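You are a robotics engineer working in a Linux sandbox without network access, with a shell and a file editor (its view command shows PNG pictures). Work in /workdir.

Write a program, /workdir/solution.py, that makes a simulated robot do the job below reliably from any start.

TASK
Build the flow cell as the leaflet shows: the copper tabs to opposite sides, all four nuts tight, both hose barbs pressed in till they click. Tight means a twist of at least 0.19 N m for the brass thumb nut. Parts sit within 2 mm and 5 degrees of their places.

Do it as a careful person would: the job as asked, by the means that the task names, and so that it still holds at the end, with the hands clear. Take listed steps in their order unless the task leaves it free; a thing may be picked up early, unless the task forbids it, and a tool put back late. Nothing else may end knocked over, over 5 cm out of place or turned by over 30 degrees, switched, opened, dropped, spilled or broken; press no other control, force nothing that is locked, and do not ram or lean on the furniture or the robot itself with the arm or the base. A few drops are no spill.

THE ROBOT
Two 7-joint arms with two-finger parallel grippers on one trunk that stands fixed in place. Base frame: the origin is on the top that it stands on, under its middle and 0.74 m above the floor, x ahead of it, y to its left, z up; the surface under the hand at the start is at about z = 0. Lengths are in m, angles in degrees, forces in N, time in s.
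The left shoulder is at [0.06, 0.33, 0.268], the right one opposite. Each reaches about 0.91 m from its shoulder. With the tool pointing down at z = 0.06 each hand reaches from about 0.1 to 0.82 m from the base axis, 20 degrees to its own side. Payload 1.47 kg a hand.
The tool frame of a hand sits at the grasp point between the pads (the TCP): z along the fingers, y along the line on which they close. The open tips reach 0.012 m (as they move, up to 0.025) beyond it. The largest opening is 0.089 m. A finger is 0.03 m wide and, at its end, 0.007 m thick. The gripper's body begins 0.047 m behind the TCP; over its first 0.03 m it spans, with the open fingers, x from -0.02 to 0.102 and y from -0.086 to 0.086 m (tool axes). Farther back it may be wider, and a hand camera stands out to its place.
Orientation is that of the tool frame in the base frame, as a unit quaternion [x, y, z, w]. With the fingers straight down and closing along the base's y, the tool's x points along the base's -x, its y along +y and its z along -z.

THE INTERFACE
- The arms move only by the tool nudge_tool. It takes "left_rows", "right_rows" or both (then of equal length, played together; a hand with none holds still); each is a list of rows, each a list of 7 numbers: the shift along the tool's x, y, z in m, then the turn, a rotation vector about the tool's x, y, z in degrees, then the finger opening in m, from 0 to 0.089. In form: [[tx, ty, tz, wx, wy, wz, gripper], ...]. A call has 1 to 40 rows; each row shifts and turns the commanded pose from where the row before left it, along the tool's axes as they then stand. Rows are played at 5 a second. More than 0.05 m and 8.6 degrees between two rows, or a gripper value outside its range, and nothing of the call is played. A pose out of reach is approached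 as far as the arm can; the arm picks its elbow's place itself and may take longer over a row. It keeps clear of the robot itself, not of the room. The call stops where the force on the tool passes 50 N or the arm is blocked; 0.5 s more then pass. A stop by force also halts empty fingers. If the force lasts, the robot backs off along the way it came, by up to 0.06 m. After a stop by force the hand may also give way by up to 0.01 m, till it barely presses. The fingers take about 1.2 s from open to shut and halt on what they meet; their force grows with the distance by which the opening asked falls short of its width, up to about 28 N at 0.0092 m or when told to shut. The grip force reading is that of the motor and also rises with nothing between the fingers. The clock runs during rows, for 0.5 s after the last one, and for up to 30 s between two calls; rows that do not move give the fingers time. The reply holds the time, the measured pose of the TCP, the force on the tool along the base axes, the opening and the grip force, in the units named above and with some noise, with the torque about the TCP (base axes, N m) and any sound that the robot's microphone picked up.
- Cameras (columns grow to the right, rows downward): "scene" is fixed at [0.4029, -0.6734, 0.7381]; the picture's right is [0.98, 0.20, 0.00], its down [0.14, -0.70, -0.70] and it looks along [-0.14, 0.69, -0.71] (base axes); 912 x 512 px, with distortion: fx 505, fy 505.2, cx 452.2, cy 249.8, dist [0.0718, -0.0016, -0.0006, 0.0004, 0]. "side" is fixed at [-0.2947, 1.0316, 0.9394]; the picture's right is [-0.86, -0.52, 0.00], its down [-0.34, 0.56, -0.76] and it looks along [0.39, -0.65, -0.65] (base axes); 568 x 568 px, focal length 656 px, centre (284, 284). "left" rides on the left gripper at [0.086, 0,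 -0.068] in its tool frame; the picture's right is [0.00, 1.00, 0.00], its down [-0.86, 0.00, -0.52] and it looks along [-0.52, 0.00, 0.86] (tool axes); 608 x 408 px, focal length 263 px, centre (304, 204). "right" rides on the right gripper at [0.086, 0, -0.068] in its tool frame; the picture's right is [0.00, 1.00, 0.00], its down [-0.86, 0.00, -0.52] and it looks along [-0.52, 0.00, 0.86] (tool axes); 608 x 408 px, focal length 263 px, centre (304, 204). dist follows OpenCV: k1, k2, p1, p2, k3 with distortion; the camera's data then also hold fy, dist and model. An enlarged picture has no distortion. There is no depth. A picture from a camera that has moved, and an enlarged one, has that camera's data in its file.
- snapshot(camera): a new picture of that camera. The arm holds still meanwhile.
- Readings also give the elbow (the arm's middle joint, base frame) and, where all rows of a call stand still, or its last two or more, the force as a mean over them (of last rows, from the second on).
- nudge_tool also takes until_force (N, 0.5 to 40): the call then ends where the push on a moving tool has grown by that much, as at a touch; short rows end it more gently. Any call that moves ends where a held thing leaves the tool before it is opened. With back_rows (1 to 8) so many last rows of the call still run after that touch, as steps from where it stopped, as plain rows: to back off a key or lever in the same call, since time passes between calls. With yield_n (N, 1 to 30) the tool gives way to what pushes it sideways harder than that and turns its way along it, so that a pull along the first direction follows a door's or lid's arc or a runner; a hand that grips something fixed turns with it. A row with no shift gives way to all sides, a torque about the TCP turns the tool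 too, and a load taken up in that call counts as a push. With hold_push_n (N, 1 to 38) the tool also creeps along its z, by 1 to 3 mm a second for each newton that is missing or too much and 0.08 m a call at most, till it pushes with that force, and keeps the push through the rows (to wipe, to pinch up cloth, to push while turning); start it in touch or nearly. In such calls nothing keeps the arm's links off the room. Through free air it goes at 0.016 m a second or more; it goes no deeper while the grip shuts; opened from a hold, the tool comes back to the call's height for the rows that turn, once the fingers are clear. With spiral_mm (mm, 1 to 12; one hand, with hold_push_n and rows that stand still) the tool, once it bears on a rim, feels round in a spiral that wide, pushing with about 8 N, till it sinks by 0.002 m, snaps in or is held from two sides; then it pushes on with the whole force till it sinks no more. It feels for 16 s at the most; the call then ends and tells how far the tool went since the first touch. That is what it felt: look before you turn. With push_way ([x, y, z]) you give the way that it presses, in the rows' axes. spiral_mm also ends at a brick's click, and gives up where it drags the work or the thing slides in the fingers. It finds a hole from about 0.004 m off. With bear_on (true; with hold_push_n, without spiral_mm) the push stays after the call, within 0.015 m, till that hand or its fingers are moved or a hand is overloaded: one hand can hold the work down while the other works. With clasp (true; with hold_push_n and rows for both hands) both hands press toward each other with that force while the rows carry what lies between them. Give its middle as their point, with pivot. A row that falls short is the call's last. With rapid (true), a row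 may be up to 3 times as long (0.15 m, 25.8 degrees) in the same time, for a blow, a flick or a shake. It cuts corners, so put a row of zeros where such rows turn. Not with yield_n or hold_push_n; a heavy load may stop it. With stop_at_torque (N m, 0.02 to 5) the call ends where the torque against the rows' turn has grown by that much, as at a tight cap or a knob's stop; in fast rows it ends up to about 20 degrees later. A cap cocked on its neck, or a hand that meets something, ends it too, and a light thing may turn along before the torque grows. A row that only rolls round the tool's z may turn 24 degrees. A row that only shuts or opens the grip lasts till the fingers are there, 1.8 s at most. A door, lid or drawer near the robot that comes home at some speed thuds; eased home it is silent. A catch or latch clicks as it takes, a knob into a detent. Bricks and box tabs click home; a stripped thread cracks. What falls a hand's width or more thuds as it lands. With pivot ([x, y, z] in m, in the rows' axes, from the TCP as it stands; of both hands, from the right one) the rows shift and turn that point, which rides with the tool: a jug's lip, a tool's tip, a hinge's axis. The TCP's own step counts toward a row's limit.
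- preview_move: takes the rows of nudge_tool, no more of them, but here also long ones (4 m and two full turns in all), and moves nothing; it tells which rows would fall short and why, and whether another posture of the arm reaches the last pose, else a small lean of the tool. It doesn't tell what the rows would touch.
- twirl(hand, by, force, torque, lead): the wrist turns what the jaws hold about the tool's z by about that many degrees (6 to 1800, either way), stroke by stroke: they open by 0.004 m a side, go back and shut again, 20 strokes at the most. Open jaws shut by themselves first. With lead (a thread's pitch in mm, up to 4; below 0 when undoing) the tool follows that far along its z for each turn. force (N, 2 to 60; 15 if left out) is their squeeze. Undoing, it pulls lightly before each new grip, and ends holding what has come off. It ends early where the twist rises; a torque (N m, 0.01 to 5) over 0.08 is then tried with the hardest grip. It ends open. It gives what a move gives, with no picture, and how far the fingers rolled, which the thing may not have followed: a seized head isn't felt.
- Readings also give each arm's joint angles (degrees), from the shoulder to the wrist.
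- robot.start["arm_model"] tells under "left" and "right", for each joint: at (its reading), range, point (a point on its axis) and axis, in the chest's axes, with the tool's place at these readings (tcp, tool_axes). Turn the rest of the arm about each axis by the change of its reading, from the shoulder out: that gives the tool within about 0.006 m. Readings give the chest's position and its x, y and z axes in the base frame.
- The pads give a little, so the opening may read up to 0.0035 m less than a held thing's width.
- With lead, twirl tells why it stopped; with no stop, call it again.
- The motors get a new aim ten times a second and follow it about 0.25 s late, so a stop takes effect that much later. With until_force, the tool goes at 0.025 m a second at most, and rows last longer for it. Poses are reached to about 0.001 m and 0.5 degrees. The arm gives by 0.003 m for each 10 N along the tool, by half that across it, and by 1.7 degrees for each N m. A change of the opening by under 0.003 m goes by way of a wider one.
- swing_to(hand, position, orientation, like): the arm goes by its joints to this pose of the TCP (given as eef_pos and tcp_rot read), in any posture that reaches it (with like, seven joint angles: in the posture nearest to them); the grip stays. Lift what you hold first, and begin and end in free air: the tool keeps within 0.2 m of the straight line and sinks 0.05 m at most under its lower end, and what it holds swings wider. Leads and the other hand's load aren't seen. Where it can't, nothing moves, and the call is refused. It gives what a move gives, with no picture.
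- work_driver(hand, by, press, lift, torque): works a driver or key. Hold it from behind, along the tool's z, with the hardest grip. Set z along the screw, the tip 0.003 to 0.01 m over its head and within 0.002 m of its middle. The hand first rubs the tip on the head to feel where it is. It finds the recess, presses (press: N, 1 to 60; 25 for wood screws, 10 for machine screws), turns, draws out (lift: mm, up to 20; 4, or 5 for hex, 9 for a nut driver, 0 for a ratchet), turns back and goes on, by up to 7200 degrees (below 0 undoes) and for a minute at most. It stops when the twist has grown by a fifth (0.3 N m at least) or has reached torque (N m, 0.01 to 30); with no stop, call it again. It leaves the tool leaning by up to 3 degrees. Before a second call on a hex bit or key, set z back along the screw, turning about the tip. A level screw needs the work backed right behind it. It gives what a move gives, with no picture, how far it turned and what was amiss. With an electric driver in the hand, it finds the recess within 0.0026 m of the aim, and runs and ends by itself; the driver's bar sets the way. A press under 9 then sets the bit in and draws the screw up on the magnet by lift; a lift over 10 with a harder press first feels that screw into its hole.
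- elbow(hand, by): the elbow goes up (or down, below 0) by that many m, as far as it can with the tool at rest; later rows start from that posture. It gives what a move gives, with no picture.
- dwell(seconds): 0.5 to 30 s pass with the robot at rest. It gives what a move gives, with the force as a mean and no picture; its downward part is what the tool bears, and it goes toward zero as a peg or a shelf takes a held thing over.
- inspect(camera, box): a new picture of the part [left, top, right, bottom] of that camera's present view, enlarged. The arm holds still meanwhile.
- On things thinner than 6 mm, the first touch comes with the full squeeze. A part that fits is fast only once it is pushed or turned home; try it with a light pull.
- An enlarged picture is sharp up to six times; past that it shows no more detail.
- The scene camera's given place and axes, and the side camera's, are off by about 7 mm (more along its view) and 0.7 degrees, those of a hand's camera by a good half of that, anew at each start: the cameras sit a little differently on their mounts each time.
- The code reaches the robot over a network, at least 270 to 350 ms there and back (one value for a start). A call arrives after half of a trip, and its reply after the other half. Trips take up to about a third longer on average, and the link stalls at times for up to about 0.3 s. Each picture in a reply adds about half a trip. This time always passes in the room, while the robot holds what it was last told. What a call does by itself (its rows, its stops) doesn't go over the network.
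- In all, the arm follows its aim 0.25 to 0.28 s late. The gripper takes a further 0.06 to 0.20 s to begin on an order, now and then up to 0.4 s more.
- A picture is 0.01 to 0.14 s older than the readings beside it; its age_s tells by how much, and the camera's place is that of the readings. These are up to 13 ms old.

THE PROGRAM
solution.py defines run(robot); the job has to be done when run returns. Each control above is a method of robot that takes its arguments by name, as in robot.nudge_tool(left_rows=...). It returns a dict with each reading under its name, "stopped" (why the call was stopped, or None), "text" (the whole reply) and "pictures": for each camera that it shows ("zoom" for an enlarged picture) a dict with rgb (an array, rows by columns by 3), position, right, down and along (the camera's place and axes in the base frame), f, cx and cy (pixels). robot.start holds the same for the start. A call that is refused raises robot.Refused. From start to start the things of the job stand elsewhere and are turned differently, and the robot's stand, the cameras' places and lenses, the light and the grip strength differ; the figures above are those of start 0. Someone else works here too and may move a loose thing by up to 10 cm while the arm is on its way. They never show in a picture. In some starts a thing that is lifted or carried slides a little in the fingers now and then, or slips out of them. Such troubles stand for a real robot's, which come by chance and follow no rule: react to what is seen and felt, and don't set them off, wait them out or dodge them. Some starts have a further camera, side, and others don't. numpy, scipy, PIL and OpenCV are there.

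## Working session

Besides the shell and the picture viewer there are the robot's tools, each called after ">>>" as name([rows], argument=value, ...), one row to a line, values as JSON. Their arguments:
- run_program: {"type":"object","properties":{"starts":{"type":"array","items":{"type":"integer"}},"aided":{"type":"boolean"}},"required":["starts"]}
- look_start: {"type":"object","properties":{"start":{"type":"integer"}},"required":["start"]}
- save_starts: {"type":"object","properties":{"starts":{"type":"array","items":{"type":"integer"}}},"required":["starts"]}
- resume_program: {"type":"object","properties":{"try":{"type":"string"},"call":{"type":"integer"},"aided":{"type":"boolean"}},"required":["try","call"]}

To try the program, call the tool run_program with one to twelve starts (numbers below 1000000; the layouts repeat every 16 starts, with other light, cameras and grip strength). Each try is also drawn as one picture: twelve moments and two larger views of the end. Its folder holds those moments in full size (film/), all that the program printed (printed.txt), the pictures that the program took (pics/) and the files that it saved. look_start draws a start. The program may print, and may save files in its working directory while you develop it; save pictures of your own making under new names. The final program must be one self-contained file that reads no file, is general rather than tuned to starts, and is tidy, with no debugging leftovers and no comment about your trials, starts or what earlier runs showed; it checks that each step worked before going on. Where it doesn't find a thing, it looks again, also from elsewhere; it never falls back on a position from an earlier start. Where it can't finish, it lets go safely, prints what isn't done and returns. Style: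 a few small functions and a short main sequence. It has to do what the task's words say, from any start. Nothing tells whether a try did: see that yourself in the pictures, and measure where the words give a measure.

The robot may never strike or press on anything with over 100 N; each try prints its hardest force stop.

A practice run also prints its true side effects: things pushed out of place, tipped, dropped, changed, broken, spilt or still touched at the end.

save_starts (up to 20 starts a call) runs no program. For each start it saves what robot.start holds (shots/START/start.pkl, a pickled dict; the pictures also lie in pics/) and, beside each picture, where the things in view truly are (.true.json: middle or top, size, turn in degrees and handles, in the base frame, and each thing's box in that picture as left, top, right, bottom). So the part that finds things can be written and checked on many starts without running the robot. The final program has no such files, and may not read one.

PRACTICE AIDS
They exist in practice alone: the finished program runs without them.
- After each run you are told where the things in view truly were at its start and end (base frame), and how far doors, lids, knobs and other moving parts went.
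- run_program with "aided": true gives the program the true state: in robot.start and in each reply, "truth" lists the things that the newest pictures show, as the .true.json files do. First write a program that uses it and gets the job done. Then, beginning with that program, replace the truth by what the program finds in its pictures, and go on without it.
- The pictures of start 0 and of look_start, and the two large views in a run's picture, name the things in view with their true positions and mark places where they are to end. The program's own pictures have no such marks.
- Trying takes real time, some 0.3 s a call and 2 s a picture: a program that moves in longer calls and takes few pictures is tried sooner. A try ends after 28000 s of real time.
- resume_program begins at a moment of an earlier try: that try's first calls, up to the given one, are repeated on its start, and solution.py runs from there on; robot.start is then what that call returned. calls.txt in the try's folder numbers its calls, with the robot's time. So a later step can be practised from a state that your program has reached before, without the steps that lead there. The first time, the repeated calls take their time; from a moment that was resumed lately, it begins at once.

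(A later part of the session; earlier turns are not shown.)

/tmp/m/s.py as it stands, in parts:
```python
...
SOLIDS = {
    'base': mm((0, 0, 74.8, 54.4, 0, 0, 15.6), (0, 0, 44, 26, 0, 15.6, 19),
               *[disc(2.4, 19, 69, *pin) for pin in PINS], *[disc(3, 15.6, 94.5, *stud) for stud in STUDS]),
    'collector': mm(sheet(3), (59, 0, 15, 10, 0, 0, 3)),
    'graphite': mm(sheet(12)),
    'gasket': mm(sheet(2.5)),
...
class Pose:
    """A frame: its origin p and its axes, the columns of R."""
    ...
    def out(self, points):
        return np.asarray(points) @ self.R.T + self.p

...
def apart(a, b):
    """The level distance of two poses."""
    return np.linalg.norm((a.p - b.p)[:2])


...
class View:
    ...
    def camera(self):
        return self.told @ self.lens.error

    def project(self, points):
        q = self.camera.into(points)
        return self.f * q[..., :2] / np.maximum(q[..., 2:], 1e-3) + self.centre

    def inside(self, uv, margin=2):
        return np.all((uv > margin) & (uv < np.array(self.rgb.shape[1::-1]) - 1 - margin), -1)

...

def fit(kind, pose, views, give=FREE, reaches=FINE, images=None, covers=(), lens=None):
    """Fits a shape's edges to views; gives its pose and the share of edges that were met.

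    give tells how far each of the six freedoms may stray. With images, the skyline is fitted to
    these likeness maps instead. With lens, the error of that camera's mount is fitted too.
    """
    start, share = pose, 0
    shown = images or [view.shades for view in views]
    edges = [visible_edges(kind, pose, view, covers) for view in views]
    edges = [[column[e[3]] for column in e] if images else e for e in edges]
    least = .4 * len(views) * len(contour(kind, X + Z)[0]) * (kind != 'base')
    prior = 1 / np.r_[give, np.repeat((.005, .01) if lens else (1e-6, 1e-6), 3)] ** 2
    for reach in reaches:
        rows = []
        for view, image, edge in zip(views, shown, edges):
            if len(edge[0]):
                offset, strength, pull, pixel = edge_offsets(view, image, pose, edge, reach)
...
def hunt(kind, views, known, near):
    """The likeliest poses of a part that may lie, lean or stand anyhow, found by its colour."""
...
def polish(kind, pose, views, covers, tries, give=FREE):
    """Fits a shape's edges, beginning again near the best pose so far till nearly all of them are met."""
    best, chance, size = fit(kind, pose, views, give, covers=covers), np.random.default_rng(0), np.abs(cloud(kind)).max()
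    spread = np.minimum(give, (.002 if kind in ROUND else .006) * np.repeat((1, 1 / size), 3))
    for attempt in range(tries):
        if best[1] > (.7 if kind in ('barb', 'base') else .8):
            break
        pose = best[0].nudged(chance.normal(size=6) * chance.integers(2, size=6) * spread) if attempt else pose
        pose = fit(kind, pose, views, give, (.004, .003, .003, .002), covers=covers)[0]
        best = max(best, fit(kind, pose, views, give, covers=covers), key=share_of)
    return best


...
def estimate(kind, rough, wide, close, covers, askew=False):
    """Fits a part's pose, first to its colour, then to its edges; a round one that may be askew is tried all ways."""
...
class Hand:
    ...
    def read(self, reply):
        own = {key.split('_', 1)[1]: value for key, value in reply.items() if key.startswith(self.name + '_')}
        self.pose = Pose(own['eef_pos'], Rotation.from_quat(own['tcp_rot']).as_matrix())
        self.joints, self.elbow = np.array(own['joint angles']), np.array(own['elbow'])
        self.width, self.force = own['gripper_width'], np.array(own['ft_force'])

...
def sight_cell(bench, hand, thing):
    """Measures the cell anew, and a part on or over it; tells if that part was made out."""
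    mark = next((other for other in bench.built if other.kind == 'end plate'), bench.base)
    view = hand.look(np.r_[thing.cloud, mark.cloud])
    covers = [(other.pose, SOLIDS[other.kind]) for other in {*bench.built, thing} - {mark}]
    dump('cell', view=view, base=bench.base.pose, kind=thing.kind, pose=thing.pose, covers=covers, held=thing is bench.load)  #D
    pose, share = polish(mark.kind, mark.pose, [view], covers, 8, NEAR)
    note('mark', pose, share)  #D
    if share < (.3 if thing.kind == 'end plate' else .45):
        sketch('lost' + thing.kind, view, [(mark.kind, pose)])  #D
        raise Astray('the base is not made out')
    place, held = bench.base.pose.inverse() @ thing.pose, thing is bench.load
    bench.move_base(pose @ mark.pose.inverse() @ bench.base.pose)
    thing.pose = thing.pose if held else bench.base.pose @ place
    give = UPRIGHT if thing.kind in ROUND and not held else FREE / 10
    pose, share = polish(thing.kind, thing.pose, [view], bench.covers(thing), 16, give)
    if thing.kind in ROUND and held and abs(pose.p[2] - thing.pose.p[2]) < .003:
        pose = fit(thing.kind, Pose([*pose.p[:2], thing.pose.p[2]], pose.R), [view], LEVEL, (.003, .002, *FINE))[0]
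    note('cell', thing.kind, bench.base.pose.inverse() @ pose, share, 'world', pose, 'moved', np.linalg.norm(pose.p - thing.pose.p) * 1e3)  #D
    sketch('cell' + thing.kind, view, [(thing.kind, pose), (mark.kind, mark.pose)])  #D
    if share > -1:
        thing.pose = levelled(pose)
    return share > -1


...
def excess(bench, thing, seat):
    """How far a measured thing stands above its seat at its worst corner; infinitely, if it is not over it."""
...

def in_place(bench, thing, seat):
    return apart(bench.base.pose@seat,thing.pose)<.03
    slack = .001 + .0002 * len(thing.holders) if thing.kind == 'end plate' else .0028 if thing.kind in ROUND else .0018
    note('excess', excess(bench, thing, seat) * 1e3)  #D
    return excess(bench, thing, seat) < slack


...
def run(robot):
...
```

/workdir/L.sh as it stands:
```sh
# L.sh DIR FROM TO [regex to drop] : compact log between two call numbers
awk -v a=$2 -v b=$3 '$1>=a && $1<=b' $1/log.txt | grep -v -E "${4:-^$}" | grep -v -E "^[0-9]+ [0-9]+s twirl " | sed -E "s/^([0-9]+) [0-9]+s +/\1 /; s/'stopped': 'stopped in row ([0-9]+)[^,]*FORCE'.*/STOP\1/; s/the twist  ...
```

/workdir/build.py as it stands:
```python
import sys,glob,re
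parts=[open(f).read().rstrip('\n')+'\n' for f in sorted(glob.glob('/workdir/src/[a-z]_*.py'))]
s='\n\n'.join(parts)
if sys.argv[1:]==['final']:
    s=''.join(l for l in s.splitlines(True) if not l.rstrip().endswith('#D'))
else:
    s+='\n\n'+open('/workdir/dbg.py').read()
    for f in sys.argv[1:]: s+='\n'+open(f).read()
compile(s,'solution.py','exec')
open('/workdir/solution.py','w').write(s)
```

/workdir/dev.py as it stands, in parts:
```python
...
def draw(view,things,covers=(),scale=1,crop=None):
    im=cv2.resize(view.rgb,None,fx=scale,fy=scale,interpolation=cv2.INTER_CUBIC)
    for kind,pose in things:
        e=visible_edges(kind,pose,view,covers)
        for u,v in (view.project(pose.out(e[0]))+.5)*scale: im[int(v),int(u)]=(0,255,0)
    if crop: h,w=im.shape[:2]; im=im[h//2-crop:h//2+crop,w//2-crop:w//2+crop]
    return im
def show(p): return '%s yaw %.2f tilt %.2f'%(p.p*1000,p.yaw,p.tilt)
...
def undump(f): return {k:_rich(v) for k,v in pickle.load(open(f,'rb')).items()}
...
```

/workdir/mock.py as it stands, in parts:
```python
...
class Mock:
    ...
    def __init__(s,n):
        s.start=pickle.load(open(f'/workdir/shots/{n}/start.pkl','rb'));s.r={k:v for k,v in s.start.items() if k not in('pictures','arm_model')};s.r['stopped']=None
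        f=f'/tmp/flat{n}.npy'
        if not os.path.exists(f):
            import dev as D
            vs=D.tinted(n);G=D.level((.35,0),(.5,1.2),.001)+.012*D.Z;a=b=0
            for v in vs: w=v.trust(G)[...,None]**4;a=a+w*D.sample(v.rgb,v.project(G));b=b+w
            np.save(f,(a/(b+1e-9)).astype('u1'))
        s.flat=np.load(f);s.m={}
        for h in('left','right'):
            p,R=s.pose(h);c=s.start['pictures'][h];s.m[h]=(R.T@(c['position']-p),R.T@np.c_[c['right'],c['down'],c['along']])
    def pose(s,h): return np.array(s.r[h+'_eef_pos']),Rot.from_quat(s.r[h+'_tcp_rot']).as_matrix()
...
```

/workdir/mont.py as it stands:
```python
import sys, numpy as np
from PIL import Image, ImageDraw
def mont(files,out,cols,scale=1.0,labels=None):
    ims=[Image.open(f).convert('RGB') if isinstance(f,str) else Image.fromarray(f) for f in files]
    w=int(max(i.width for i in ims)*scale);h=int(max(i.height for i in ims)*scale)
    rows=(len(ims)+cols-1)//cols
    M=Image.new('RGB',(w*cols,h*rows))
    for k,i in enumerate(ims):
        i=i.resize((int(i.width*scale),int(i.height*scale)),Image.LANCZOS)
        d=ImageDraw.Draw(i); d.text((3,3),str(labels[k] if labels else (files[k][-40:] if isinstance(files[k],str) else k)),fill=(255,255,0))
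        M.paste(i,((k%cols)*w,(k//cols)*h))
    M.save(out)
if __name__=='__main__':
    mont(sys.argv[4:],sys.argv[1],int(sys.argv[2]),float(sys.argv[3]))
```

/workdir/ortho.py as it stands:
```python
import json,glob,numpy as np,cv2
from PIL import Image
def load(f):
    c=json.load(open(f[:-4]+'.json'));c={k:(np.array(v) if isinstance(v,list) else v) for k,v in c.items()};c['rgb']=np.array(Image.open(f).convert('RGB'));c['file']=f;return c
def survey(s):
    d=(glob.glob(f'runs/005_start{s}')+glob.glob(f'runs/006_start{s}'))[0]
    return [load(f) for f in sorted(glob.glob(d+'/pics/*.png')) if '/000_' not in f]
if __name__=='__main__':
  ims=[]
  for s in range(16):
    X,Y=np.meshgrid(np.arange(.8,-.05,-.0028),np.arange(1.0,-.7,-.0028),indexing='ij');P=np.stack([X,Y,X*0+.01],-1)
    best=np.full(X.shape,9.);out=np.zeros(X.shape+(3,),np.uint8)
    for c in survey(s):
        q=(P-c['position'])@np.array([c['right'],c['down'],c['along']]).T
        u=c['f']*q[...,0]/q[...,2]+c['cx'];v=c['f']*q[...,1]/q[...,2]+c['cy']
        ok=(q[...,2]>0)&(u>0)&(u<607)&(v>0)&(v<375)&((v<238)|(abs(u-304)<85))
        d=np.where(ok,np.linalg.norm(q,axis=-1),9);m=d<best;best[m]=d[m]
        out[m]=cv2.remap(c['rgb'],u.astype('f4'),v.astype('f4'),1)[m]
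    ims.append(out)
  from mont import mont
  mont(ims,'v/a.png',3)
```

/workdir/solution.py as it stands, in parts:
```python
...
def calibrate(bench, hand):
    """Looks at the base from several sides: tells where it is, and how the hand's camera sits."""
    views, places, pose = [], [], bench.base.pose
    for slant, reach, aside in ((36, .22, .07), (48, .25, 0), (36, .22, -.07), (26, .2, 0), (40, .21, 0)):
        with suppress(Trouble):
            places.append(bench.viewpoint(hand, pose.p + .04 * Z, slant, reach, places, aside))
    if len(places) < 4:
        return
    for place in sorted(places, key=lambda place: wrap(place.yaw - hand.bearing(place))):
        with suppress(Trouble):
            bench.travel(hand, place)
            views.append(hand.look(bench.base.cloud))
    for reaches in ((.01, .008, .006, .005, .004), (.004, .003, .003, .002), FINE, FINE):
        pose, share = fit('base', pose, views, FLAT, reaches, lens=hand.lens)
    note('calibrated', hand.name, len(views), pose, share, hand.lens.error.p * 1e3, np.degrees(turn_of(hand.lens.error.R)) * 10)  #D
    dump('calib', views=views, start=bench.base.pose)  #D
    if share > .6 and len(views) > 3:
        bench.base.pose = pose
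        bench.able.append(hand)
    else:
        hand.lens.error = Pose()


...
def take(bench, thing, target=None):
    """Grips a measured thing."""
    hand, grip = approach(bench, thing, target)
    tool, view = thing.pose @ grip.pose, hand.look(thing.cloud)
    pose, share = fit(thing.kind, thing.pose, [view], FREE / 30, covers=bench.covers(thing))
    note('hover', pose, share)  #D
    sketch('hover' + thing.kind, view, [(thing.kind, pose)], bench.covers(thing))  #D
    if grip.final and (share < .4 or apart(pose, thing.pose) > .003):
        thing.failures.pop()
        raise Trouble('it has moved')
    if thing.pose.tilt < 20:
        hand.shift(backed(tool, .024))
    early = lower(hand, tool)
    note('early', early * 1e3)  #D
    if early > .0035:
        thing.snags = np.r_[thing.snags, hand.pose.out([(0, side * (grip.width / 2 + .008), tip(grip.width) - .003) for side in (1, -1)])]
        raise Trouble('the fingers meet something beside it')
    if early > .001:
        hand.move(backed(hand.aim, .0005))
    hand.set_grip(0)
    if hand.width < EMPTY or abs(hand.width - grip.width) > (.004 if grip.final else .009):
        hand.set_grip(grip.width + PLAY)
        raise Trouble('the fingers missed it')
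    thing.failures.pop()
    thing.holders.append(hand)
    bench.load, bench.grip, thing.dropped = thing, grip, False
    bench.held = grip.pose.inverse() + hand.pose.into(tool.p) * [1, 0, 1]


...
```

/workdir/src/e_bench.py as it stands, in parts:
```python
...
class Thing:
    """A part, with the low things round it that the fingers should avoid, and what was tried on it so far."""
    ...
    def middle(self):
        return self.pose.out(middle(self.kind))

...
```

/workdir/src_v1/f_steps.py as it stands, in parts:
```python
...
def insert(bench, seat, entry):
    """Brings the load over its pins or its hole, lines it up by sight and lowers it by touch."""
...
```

```bash
cd /workdir && cat > smoke.sh <<'E'
mkdir -p /tmp/m && cd /tmp/m && rm -f log.txt *.jpg *.pkl && python3 -c "
import sys,re;sys.path.insert(0,'/workdir')
from mock import Mock
s=open('/workdir/solution.py').read()
s=re.sub(r'(share|seen) (>|<|<=) \.\d+',r'\1 \2 -1',s).replace('share < (.3','share < -(.3').replace('apart(pose, thing.pose) > .003','0').replace('def in_place(bench, thing, seat):','def in_place(bench, thing, seat):\n    excess(bench,thing,seat);return apart(bench.base.pose@seat,thing.pose)<.03').replace('lens=hand.lens','lens=None').replace('for attempt in range(tries)','for attempt in range(min(tries,1))').replace('    start, share = pose, 0\n','    start, share = pose, 0\n    return pose, .9\n')
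open('s.py','w').write(s)
exec(compile(s,'s.py','exec'));run(Mock(${1:-0}))"
E
python3 build.py && time sh smoke.sh 0; W=170 sh L.sh /tmp/m 0 2000 | grep -v '     [lr] ' | tail -60
```

```text
putting in the end plate: it is not seen in its place
putting in the end plate: it is not seen in its place
putting in the end plate: it is not seen in its place
putting in the end plate: it is not seen in its place
putting in the end plate: it is not seen in its place
putting in the end plate: it is not seen in its place
putting in the end plate: it is not seen in its place
putting in the end plate: it is not seen in its place
putting in the end plate: it is not seen in its place
putting in the end plate: it is not seen in its place
putting in the end plate: it is not seen in its place
putting in the end plate: it is not seen in its place
Stopped: putting in the end plate did not work. Not put in: end plate, washer, washer, washer, washer, nut, nut, nut, nut, barb, barb. The nuts are not tight.
810 r nudge 9 {uf10} (310.0 76.7 109.0 y-90.0 t15.0) F [0.1 0. 0.6] w34.0/0 J [34 11 8 86 -2 82 -138] 
811 r nudge 10 {uf5} (310.0 76.7 100.0 y-90.0 t15.0) F [0.1 0. 0.6] w34.0/0 J [34 11 8 86 -2 82 -138] 
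811 seated (0.0 -0.0 59.0 y0.0 t0.0) False
812 r nudge 35 (310.0 76.7 101.5 y-90.0 t15.0) F [0.1 0. 0.6] w34.0/0 J [34 11 8 86 -2 82 -138] 
813 r nudge 2 {uf5} (310.0 76.7 101.0 y-90.0 t15.0) F [0.1 0. 0.6] w34.0/0 
813 reseated (0.0 -0.0 60.0 y-0.0 t0.0)
814 r nudge 2 (310.0 76.7 101.0 y-90.0 t15.0) F [0.1 0. 0.6] w40.0/0 
815 r nudge 4 (310.0 80.3 114.5 y-90.0 t15.0) F [0.1 0. 0.6] w40.0/0 
816 r nudge 2 (310.0 80.3 154.5 y-90.0 t15.0) F [0.1 0. 0.6] w40.0/0 
818 r nudge 7 (295.5 -1.2 225.8 y-100.0 t10.9) F [0.1 0. 0.6] w89.0/0 J [34 11 8 86 -2 82 -138] 
819 sighted end plate []
822 r nudge 13 (227.5 80.1 225.8 y-180.0 t10.9) F [0.1 0. 0.6] w89.0/0 J [34 11 8 86 -2 82 -138] 
823 sighted end plate [(192.5 -50.0 78.0 y60.0 t0.0)]
824 measured [[(192.5 -50.0 78.0 y60.0 t0.0) 0.900 end plate]]
824 TROUBLE putting in the end plate it is not seen in its place
824 ==== end plate (192.5 -50.0 78.0 y60.0 t0.0)
826 r nudge 34 (195.4 -620.1 348.0 y-65.0 t0.0) F [0.1 0. 0.6] w89.0/0 J [34 11 8 86 -2 82 -138] 
828 l nudge 40 (228.3 112.3 260.3 y115.5 t9.2) F [-0.4 1.4 -0.2] w89.0/0 J [-61 -15 38 113 9 79 155] 
829 l nudge 9 (234.1 21.2 241.9 y60.0 t10.9) F [-0.4 1.4 -0.2] w89.0/0 J [-61 -15 38 113 9 79 155] 
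830 sighted end plate [(162.5 -157.5 13.0 y132.0 t0.0) (175.0 -107.5 52.0 y132.0 t0.0) (220.0 -202.5 26.0 y54.0 t0.0)]
833 l nudge 14 (239.9 -186.1 176.9 y-20.0 t10.9) F [-0.4 1.4 -0.2] w89.0/0 J [-61 -15 38 113 9 79 155] 
834 sighted end plate [(157.5 -167.5 0.0 y132.0 t0.0) (180.0 -110.0 65.0 y120.0 t0.0) (225.0 -210.0 91.0 y90.0 t0.0)]
835 measured [[(157.5 -167.5 0.0 y132.0 t0.0) 0.900 end plate]]
835 plan right 1.500 (-3.3 0.0 41.0 y180.0 t15.0) 0.034 True (159.7 -170.0 41.0 y-48.0 t15.0)
837 l nudge 30 (195.4 619.9 348.0 y65.0 t0.0) F [-0.4 1.4 -0.2] w89.0/0 J [-61 -15 38 113 9 79 155] 
839 r nudge 20 (146.7 -155.6 113.4 y-48.0 t15.0) F [0.1 0. 0.6] w44.0/0 J [34 11 8 86 -2 82 -138] 
840 hover (157.5 -167.5 0.0 y132.0 t0.0) 0.900
841 r nudge 3 (155.6 -165.4 64.1 y-48.0 t15.0) F [0.1 0. 0.6] w44.0/0 
842 r nudge 6 {uf4} (158.9 -169.0 45.8 y-48.0 t15.0) F [0.1 0. 0.6] w44.0/0 J [34 11 8 86 -2 82 -138] 
843 r nudge 6 {uf4} (159.7 -170.0 41.0 y-48.0 t15.0) F [0.1 0. 0.6] w44.0/0 J [34 11 8 86 -2 82 -138] 
843 early -0.000
844 r nudge 2 (159.7 -170.0 41.0 y-48.0 t15.0) F [0.1 0. 0.6] w34.0/0 
845 r nudge 4 (159.7 -170.0 51.0 y-48.0 t15.0) F [0.1 0. 0.6] w34.0/0 
846 r nudge 2 (154.5 -164.2 79.9 y-48.0 t15.0) F [0.1 0. 0.6] w34.0/0 
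848 r nudge 12 (310.0 76.7 153.0 y-90.0 t15.0) F [0.1 0. 0.6] w34.0/0 J [34 11 8 86 -2 82 -138] 
849 mark (310.0 80.0 0.0 y90.0 t0.0) 0.900
849 cell end plate (0.0 -0.0 112.0 y-0.0 t0.0) 0.900 world (310.0 80.0 112.0 y90.0 t0.0) moved 0.000
850 r nudge 3 {uf6} (310.0 76.7 141.5 y-90.0 t15.0) F [0.1 0. 0.6] w34.0/0 
851 mark (310.0 80.0 0.0 y90.0 t0.0) 0.900
851 cell end plate (0.0 -0.0 100.5 y0.0 t0.0) 0.900 world (310.0 80.0 100.5 y90.0 t0.0) moved 0.000
852 r nudge 2 (310.0 76.7 138.5 y-90.0 t15.0) F [0.1 0. 0.6] w34.0/0 
853 r nudge 10 {uf8} (310.0 76.7 130.5 y-90.0 t15.0) F [0.1 0. 0.6] w34.0/0 J [34 11 8 86 -2 82 -138] 
853 entry (0.0 -0.0 89.5 y0.0 t0.0)
854 r nudge 9 {uf10} (310.0 76.7 109.0 y-90.0 t15.0) F [0.1 0. 0.6] w34.0/0 J [34 11 8 86 -2 82 -138] 
855 r nudge 10 {uf5} (310.0 76.7 100.0 y-90.0 t15.0) F [0.1 0. 0.6] w34.0/0 J [34 11 8 86 -2 82 -138] 
855 seated (0.0 -0.0 59.0 y0.0 t0.0) False
856 r nudge 35 (310.0 76.7 101.5 y-90.0 t15.0) F [0.1 0. 0.6] w34.0/0 J [34 11 8 86 -2 82 -138] 
857 r nudge 2 {uf5} (310.0 76.7 101.0 y-90.0 t15.0) F [0.1 0. 0.6] w34.0/0 
857 reseated (0.0 -0.0 60.0 y0.0 t0.0)
858 r nudge 2 (310.0 76.7 101.0 y-90.0 t15.0) F [0.1 0. 0.6] w40.0/0 
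859 r nudge 4 (310.0 80.3 114.5 y-90.0 t15.0) F [0.1 0. 0.6] w40.0/0 
860 r nudge 2 (310.0 80.3 154.5 y-90.0 t15.0) F [0.1 0. 0.6] w40.0/0 
862 r nudge 7 (295.5 -1.2 225.8 y-100.0 t10.9) F [0.1 0. 0.6] w89.0/0 J [34 11 8 86 -2 82 -138] 
863 sighted end plate []
866 r nudge 13 (227.5 80.1 225.8 y-180.0 t10.9) F [0.1 0. 0.6] w89.0/0 J [34 11 8 86 -2 82 -138] 
867 sighted end plate [(192.5 -50.0 78.0 y60.0 t0.0)]
868 measured [[(192.5 -50.0 78.0 y60.0 t0.0) 0.900 end plate]]
868 TROUBLE putting in the end plate it is not seen in its place
870 l nudge 4 (195.4 619.9 348.0 y65.0 t0.0) F [-0.4 1.4 -0.2] w89.0/0 
872 r nudge 34 (195.4 -620.1 348.0 y-65.0 t0.0) F [0.1 0. 0.6] w89.0/0 J [34 11 8 86 -2 82 -138] 
real	1m6.313s
user	1m5.837s
sys	0m2.125s
```

```bash
cd /workdir && sed -i "s/\.replace('lens=hand.lens','lens=None')/.replace('lens=hand.lens','lens=None').replace(\"(locate if kind == 'end plate' else sight_cell)\",'sight_cell')/" smoke.sh && time sh smoke.sh 0; W=170 sh L.sh /tmp/m 0 2000 | grep -v '^[0-9]* [lr] ' | tail -40
```

```text
775 sighted end plate []
779 sighted end plate [(192.5 -50.0 78.0 y60.0 t0.0)]
780 measured [[(192.5 -50.0 78.0 y60.0 t0.0) 0.900 end plate]]
780 TROUBLE putting in the end plate it is not seen in its place
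780 ==== end plate (192.5 -50.0 78.0 y60.0 t0.0)
786 sighted end plate [(162.5 -157.5 13.0 y132.0 t0.0) (175.0 -107.5 52.0 y132.0 t0.0) (220.0 -202.5 26.0 y54.0 t0.0)]
790 sighted end plate [(157.5 -167.5 0.0 y132.0 t0.0) (180.0 -110.0 65.0 y120.0 t0.0) (225.0 -210.0 91.0 y90.0 t0.0)]
791 measured [[(157.5 -167.5 0.0 y132.0 t0.0) 0.900 end plate]]
791 plan right 1.500 (-3.3 0.0 41.0 y180.0 t15.0) 0.034 True (159.7 -170.0 41.0 y-48.0 t15.0)
796 hover (157.5 -167.5 0.0 y132.0 t0.0) 0.900
799 early -0.000
805 mark (310.0 80.0 0.0 y90.0 t0.0) 0.900
805 cell end plate (0.0 -0.0 112.0 y0.0 t0.0) 0.900 world (310.0 80.0 112.0 y90.0 t0.0) moved 0.000
807 mark (310.0 80.0 0.0 y90.0 t0.0) 0.900
807 cell end plate (0.0 -0.0 100.5 y0.0 t0.0) 0.900 world (310.0 80.0 100.5 y90.0 t0.0) moved 0.000
809 entry (0.0 -0.0 89.5 y0.0 t0.0)
811 seated (0.0 -0.0 59.0 y0.0 t0.0) False
813 reseated (0.0 -0.0 60.0 y-0.0 t0.0)
819 sighted end plate []
823 sighted end plate [(192.5 -50.0 78.0 y60.0 t0.0)]
824 measured [[(192.5 -50.0 78.0 y60.0 t0.0) 0.900 end plate]]
824 TROUBLE putting in the end plate it is not seen in its place
824 ==== end plate (192.5 -50.0 78.0 y60.0 t0.0)
830 sighted end plate [(162.5 -157.5 13.0 y132.0 t0.0) (175.0 -107.5 52.0 y132.0 t0.0) (220.0 -202.5 26.0 y54.0 t0.0)]
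834 sighted end plate [(157.5 -167.5 0.0 y132.0 t0.0) (180.0 -110.0 65.0 y120.0 t0.0) (225.0 -210.0 91.0 y90.0 t0.0)]
835 measured [[(157.5 -167.5 0.0 y132.0 t0.0) 0.900 end plate]]
835 plan right 1.500 (-3.3 0.0 41.0 y180.0 t15.0) 0.034 True (159.7 -170.0 41.0 y-48.0 t15.0)
840 hover (157.5 -167.5 0.0 y132.0 t0.0) 0.900
843 early -0.000
849 mark (310.0 80.0 0.0 y90.0 t0.0) 0.900
849 cell end plate (0.0 -0.0 112.0 y-0.0 t0.0) 0.900 world (310.0 80.0 112.0 y90.0 t0.0) moved 0.000
851 mark (310.0 80.0 0.0 y90.0 t0.0) 0.900
851 cell end plate (0.0 -0.0 100.5 y0.0 t0.0) 0.900 world (310.0 80.0 100.5 y90.0 t0.0) moved 0.000
853 entry (0.0 -0.0 89.5 y0.0 t0.0)
855 seated (0.0 -0.0 59.0 y0.0 t0.0) False
857 reseated (0.0 -0.0 60.0 y0.0 t0.0)
863 sighted end plate []
867 sighted end plate [(192.5 -50.0 78.0 y60.0 t0.0)]
868 measured [[(192.5 -50.0 78.0 y60.0 t0.0) 0.900 end plate]]
868 TROUBLE putting in the end plate it is not seen in its placesmoke.sh: line 5: syntax error near unexpected token `('
smoke.sh: line 5: `s=re.sub(r'(share|seen) (>|<|<=) \.\d+',r'\1 \2 -1',s).replace('share < (.3','share < -(.3').replace('apart(pose, thing.pose) > .003','0').replace('def in_place(bench, thing, seat):','def in_place(bench, thing, seat):\n    excess(bench,thing,seat);return apart(bench.base.pose@seat,thing.pose)<.03').replace('lens=hand.lens','lens=None').replace("(locate if kind == 'end plate' else sight_cell)",'sight_cell').replace('for attempt in range(tries)','for attempt in range(min(tries,1))').replace('    start, share = pose, 0\n','    start, share = pose, 0\n    return pose, .9\n')'

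real	0m0.003s
user	0m0.000s
sys	0m0.002s
```

```bash
cd /workdir && cat t7.py; ls runs/023_start4/d01[6-9]* runs/023_start15/d0[89]*nut* runs/023_start15/d1*nut*
```

```text
from dev import *
import sys,time,re
for f in sorted(sum([glob.glob(a) for a in sys.argv[1:]],[])):
    kind=re.search(r'd\d+_(\w+)\.pkl',f).group(1).replace('endplate','end plate')
    if kind in('cell','calib'): continue
    d=undump(f);t=time.time()
    p,s=estimate(kind,d['rough'],d['wide'],d['close'],d['covers'])
    print(f[5:],show(p),'%.2f'%s,'%.1fs'%(time.time()-t),flush=True)
runs/023_start15/d0802_nut.pkl
runs/023_start15/d0836_nut.pkl
runs/023_start15/d0844_nut.pkl
runs/023_start15/d0855_nut.pkl
runs/023_start15/d0869_nut.pkl
runs/023_start15/d0873_nut.pkl
runs/023_start15/d0904_nut.pkl
runs/023_start15/d0916_nut.pkl
runs/023_start15/d0962_nut.pkl
runs/023_start15/d1008_nut.pkl
runs/023_start15/d1012_nut.pkl
runs/023_start15/d1025_nut.pkl
runs/023_start15/d1029_nut.pkl
runs/023_start15/d1033_nut.pkl
runs/023_start15/d1049_nut.pkl
runs/023_start15/d1053_nut.pkl
runs/023_start15/d1058_nut.pkl
runs/023_start15/d1066_nut.pkl
runs/023_start15/d1070_nut.pkl
runs/023_start15/d1074_nut.pkl
runs/023_start15/d1082_nut.pkl
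runs/023_start15/d1090_nut.pkl
runs/023_start15/d1094_nut.pkl
runs/023_start15/d1105_nut.pkl
runs/023_start15/d1120_nut.pkl
runs/023_start15/d1131_nut.pkl
runs/023_start15/d1135_nut.pkl
runs/023_start15/d1146_nut.pkl
runs/023_start15/d1157_nut.pkl
runs/023_start15/d1165_nut.pkl
runs/023_start15/d1169_nut.pkl
runs/023_start4/d0161_collector.pkl
runs/023_start4/d0169_collector.pkl
runs/023_start4/d0174_collector.pkl
runs/023_start4/d0178_collector.pkl
runs/023_start4/d0191_collector.pkl
runs/023_start4/d0195_collector.pkl
runs/023_start4/d0199_collector.pkl
```

```bash
cd /workdir && cat > smoke.py <<'E'
import sys,re;sys.path.insert(0,'/workdir')
from mock import Mock
s=open('/workdir/solution.py').read()
s=re.sub(r'(share|seen) (>|<|<=) \.\d+',r'\1 \2 -1',s)
for a,b in [('share < (.3','share < -(.3'),('apart(pose, thing.pose) > .003','0'),
 ('def in_place(bench, thing, seat):','def in_place(bench, thing, seat):\n    excess(bench,thing,seat);return apart(bench.base.pose@seat,thing.pose)<.03'),
 ('lens=hand.lens','lens=None'),("(locate if kind == 'end plate' else sight_cell)",'sight_cell'),
 ('for attempt in range(tries)','for attempt in range(min(tries,1))'),('    start, share = pose, 0\n','    start, share = pose, 0\n    return pose, .9\n')]:
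    s=s.replace(a,b)
open('s.py','w').write(s)
exec(compile(s,'s.py','exec'));run(Mock(int(sys.argv[1])))
E
cat > smoke.sh <<'E'
mkdir -p /tmp/m && cd /tmp/m && rm -f log.txt *.jpg *.pkl && python3 /workdir/smoke.py ${1:-0}
E
time sh smoke.sh 0; W=170 sh L.sh /tmp/m 0 2000 | grep -v '^[0-9]* [lr] ' | grep 'plan\|TROUBLE\|set down'
```

```text
putting in the barb: what was taken for it is a washer
putting in the barb: what was taken for it is a washer
putting in the barb: what was taken for it is a washer
putting in the barb: what was taken for it is a washer
putting in the barb: what was taken for it is a washer
putting in the barb: what was taken for it is a washer
putting in the barb: what was taken for it is a washer
putting in the barb: what was taken for it is a washer
putting in the barb: what was taken for it is a washer
putting in the barb: what was taken for it is a washer
putting in the barb: what was taken for it is a washer
putting in the barb: what was taken for it is a washer
Stopped: putting in the barb did not work. Not put in: barb, barb.
106 plan left 0.000 (0.0 0.0 20.3 y-0.0 t0.0) 0.052 True (442.5 422.5 33.3 y-0.0 t0.0)
136 plan left 0.000 (0.0 0.0 26.3 y-0.0 t0.0) 0.052 True (337.5 537.5 26.3 y156.0 t0.0)
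168 plan right 0.000 (0.0 0.0 20.3 y-0.0 t0.0) 0.052 True (237.5 262.5 33.3 y12.0 t0.0)
201 plan left 0.000 (0.0 0.0 20.8 y180.0 t0.0) 0.052 True (177.5 512.5 33.8 y-168.0 t0.0)
231 plan left 0.000 (0.0 0.0 20.3 y-0.0 t0.0) 0.052 True (440.0 252.5 33.3 y-0.0 t0.0)
261 plan left 1.440 (24.0 0.0 26.3 y180.0 t0.0) 0.052 True (614.4 452.3 26.3 y-156.0 t0.0)
292 plan left 0.000 (0.0 0.0 20.3 y-0.0 t0.0) 0.052 True (442.5 337.5 33.3 y-0.0 t0.0)
322 plan left 1.500 (-3.9 0.0 24.4 y-0.0 t15.0) 0.052 True (188.7 429.2 37.4 y12.0 t15.0)
353 plan right 1.500 (-3.3 0.0 41.0 y180.0 t15.0) 0.034 True (159.7 -170.0 41.0 y-48.0 t15.0)
385 plan right 0.000 (0.0 0.0 26.0 y165.0 t0.0) 0.016 True (487.5 -75.0 39.0 y165.0 t0.0)
415 plan right 0.000 (0.0 0.0 26.0 y105.0 t0.0) 0.016 True (252.5 -35.0 39.0 y105.0 t0.0)
445 plan right 0.000 (0.0 0.0 26.0 y165.0 t0.0) 0.016 True (482.5 12.5 39.0 y165.0 t0.0)
476 plan right 0.000 (0.0 0.0 26.0 y75.0 t0.0) 0.016 True (202.5 -742.5 26.0 y75.0 t0.0)
506 plan right 0.000 (0.0 0.0 32.4 y30.0 t0.0) 0.026 True (140.0 55.0 32.4 y30.0 t0.0)
539 plan left 0.000 (0.0 0.0 32.4 y90.0 t0.0) 0.026 True (422.5 82.5 32.4 y90.0 t0.0)
568 plan left 0.000 (0.0 0.0 32.4 y60.0 t0.0) 0.026 True (410.0 135.0 32.4 y60.0 t0.0)
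599 plan right 0.000 (0.0 0.0 32.4 y75.0 t0.0) 0.026 True (355.0 207.5 32.4 y75.0 t0.0)
701 TROUBLE putting in the barb what was taken for it is a washer
709 TROUBLE putting in the barb what was taken for it is a washer
767 TROUBLE putting in the barb what was taken for it is a washer
775 TROUBLE putting in the barb what was taken for it is a washer
831 TROUBLE putting in the barb what was taken for it is a washer
839 TROUBLE putting in the barb what was taken for it is a washer
896 TROUBLE putting in the barb what was taken for it is a washer
904 TROUBLE putting in the barb what was taken for it is a washer
962 TROUBLE putting in the barb what was taken for it is a washer
970 TROUBLE putting in the barb what was taken for it is a washer
1026 TROUBLE putting in the barb what was taken for it is a washer
1034 TROUBLE putting in the barb what was taken for it is a washer
real	1m34.789s
user	1m35.085s
sys	0m3.438s
```

```bash
cd /workdir && cat > t12.py <<'E'
from dev import *
import sys,time,re
def kind_of(pr): return next(k for k,v in SOLIDS.items() if v.shape==pr.shape and np.allclose(v,pr) or k=='nut' and np.isclose(pr[0,2],.0128))
ims=[]
for f in sorted(sum([glob.glob(a) for a in sys.argv[1:]],[])):
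    kind=re.search(r'd\d+_(\w+)\.pkl',f).group(1).replace('endplate','end plate')
    d=undump(f);t=time.time()
    known=[Thing(k,p) for k,p in d['known']] if 'known' in d else [Thing(kind_of(pr),p) for p,pr in d['covers']]
    H=hunt(kind,d['wide'],known,d['expected'].p)
    th=Thing(kind,H[0][1])
    views=[near if near.inside(near.project(th.cloud)).mean()>.7 else far for near,far in zip(d['close'],d['wide'])][-3:]
    p,s=estimate(kind,th.pose,d['wide'][-3:],views,d['covers'],True)
    print(f[5:],len(d['wide']),'%.1fs'%(time.time()-t),show(Pose(th.middle,th.pose.R)),'->',show(Pose(p.out(middle(kind)),p.R)),'%.2f'%s,p.R[:,2],flush=True)
    for v in (views*3)[:3]:
        c=v.project(p.out(middle(kind))).astype(int);r=int(v.f/np.linalg.norm(v.camera.p-p.p)*SOLIDS[kind][0,2]*2)
        im=np.pad(draw(v,[(kind,p)],scale=3),((1500,1500),(1500,1500),(0,0)))[1500+(c[1]-r)*3:1500+(c[1]+r)*3,1500+(c[0]-r)*3:1500+(c[0]+r)*3]
        ims.append(cv2.resize(im,(260,260),interpolation=cv2.INTER_AREA))
ims+=[ims[0]*0]*(-len(ims)%6)
im=np.vstack([np.hstack(ims[i:i+6]) for i in range(0,len(ims),6)])
cv2.imwrite('v/a.png',im[...,::-1])
E
python3 t12.py runs/023_start4/d0174_collector.pkl runs/023_start4/d0178_collector.pkl runs/023_start4/d0195_collector.pkl runs/023_start4/d0199_collector.pkl runs/023_start15/d0836_nut.pkl runs/023_start15/d0904_nut.pkl runs/023_start15/d1012_nut.pkl runs/023_start15/d1033_nut.pkl
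```

```text
023_start15/d0836_nut.pkl 2 2.6s [346.06 439.44  84.63] yaw 139.89 tilt 48.61 -> [346.39 439.81  86.  ] yaw 84.80 tilt 51.11 0.94 [0.07 0.78 0.63]
023_start15/d0904_nut.pkl 2 4.5s [345.23 446.96  85.4 ] yaw 55.75 tilt 37.82 -> [346.77 445.49  86.05] yaw 100.29 tilt 13.50 0.63 [ 0.04 -0.23 -0.97]
023_start15/d1012_nut.pkl 3 5.1s [274.99 530.66  97.06] yaw 62.80 tilt 65.04 -> [278.41 530.47  95.3 ] yaw 149.90 tilt 48.01 0.50 [-0.64  0.37  0.67]
023_start15/d1033_nut.pkl 4 6.2s [349.27 445.72  85.25] yaw 93.52 tilt 89.69 -> [345.56 445.76  82.  ] yaw 88.07 tilt 14.05 0.68 [0.01 0.24 0.97]
023_start4/d0174_collector.pkl 3 4.9s [277.32 116.86  39.37] yaw 109.47 tilt 50.82 -> [278.14 118.6   38.29] yaw 110.37 tilt 56.64 0.82 [0.78 0.29 0.55]
023_start4/d0178_collector.pkl 4 6.5s [276.68 117.93  38.22] yaw 109.46 tilt 52.53 -> [277.72 118.45  38.81] yaw 110.31 tilt 56.09 0.77 [0.78 0.29 0.56]
023_start4/d0195_collector.pkl 3 5.4s [276.57 116.62  35.77] yaw 111.99 tilt 57.56 -> [277.81 118.58  38.24] yaw 110.28 tilt 56.40 0.79 [0.78 0.29 0.55]
023_start4/d0199_collector.pkl 4 6.2s [274.94 117.11  35.53] yaw 115.33 tilt 47.75 -> [278.21 118.58  38.25] yaw 110.55 tilt 56.19 0.80 [0.78 0.29 0.56]
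```

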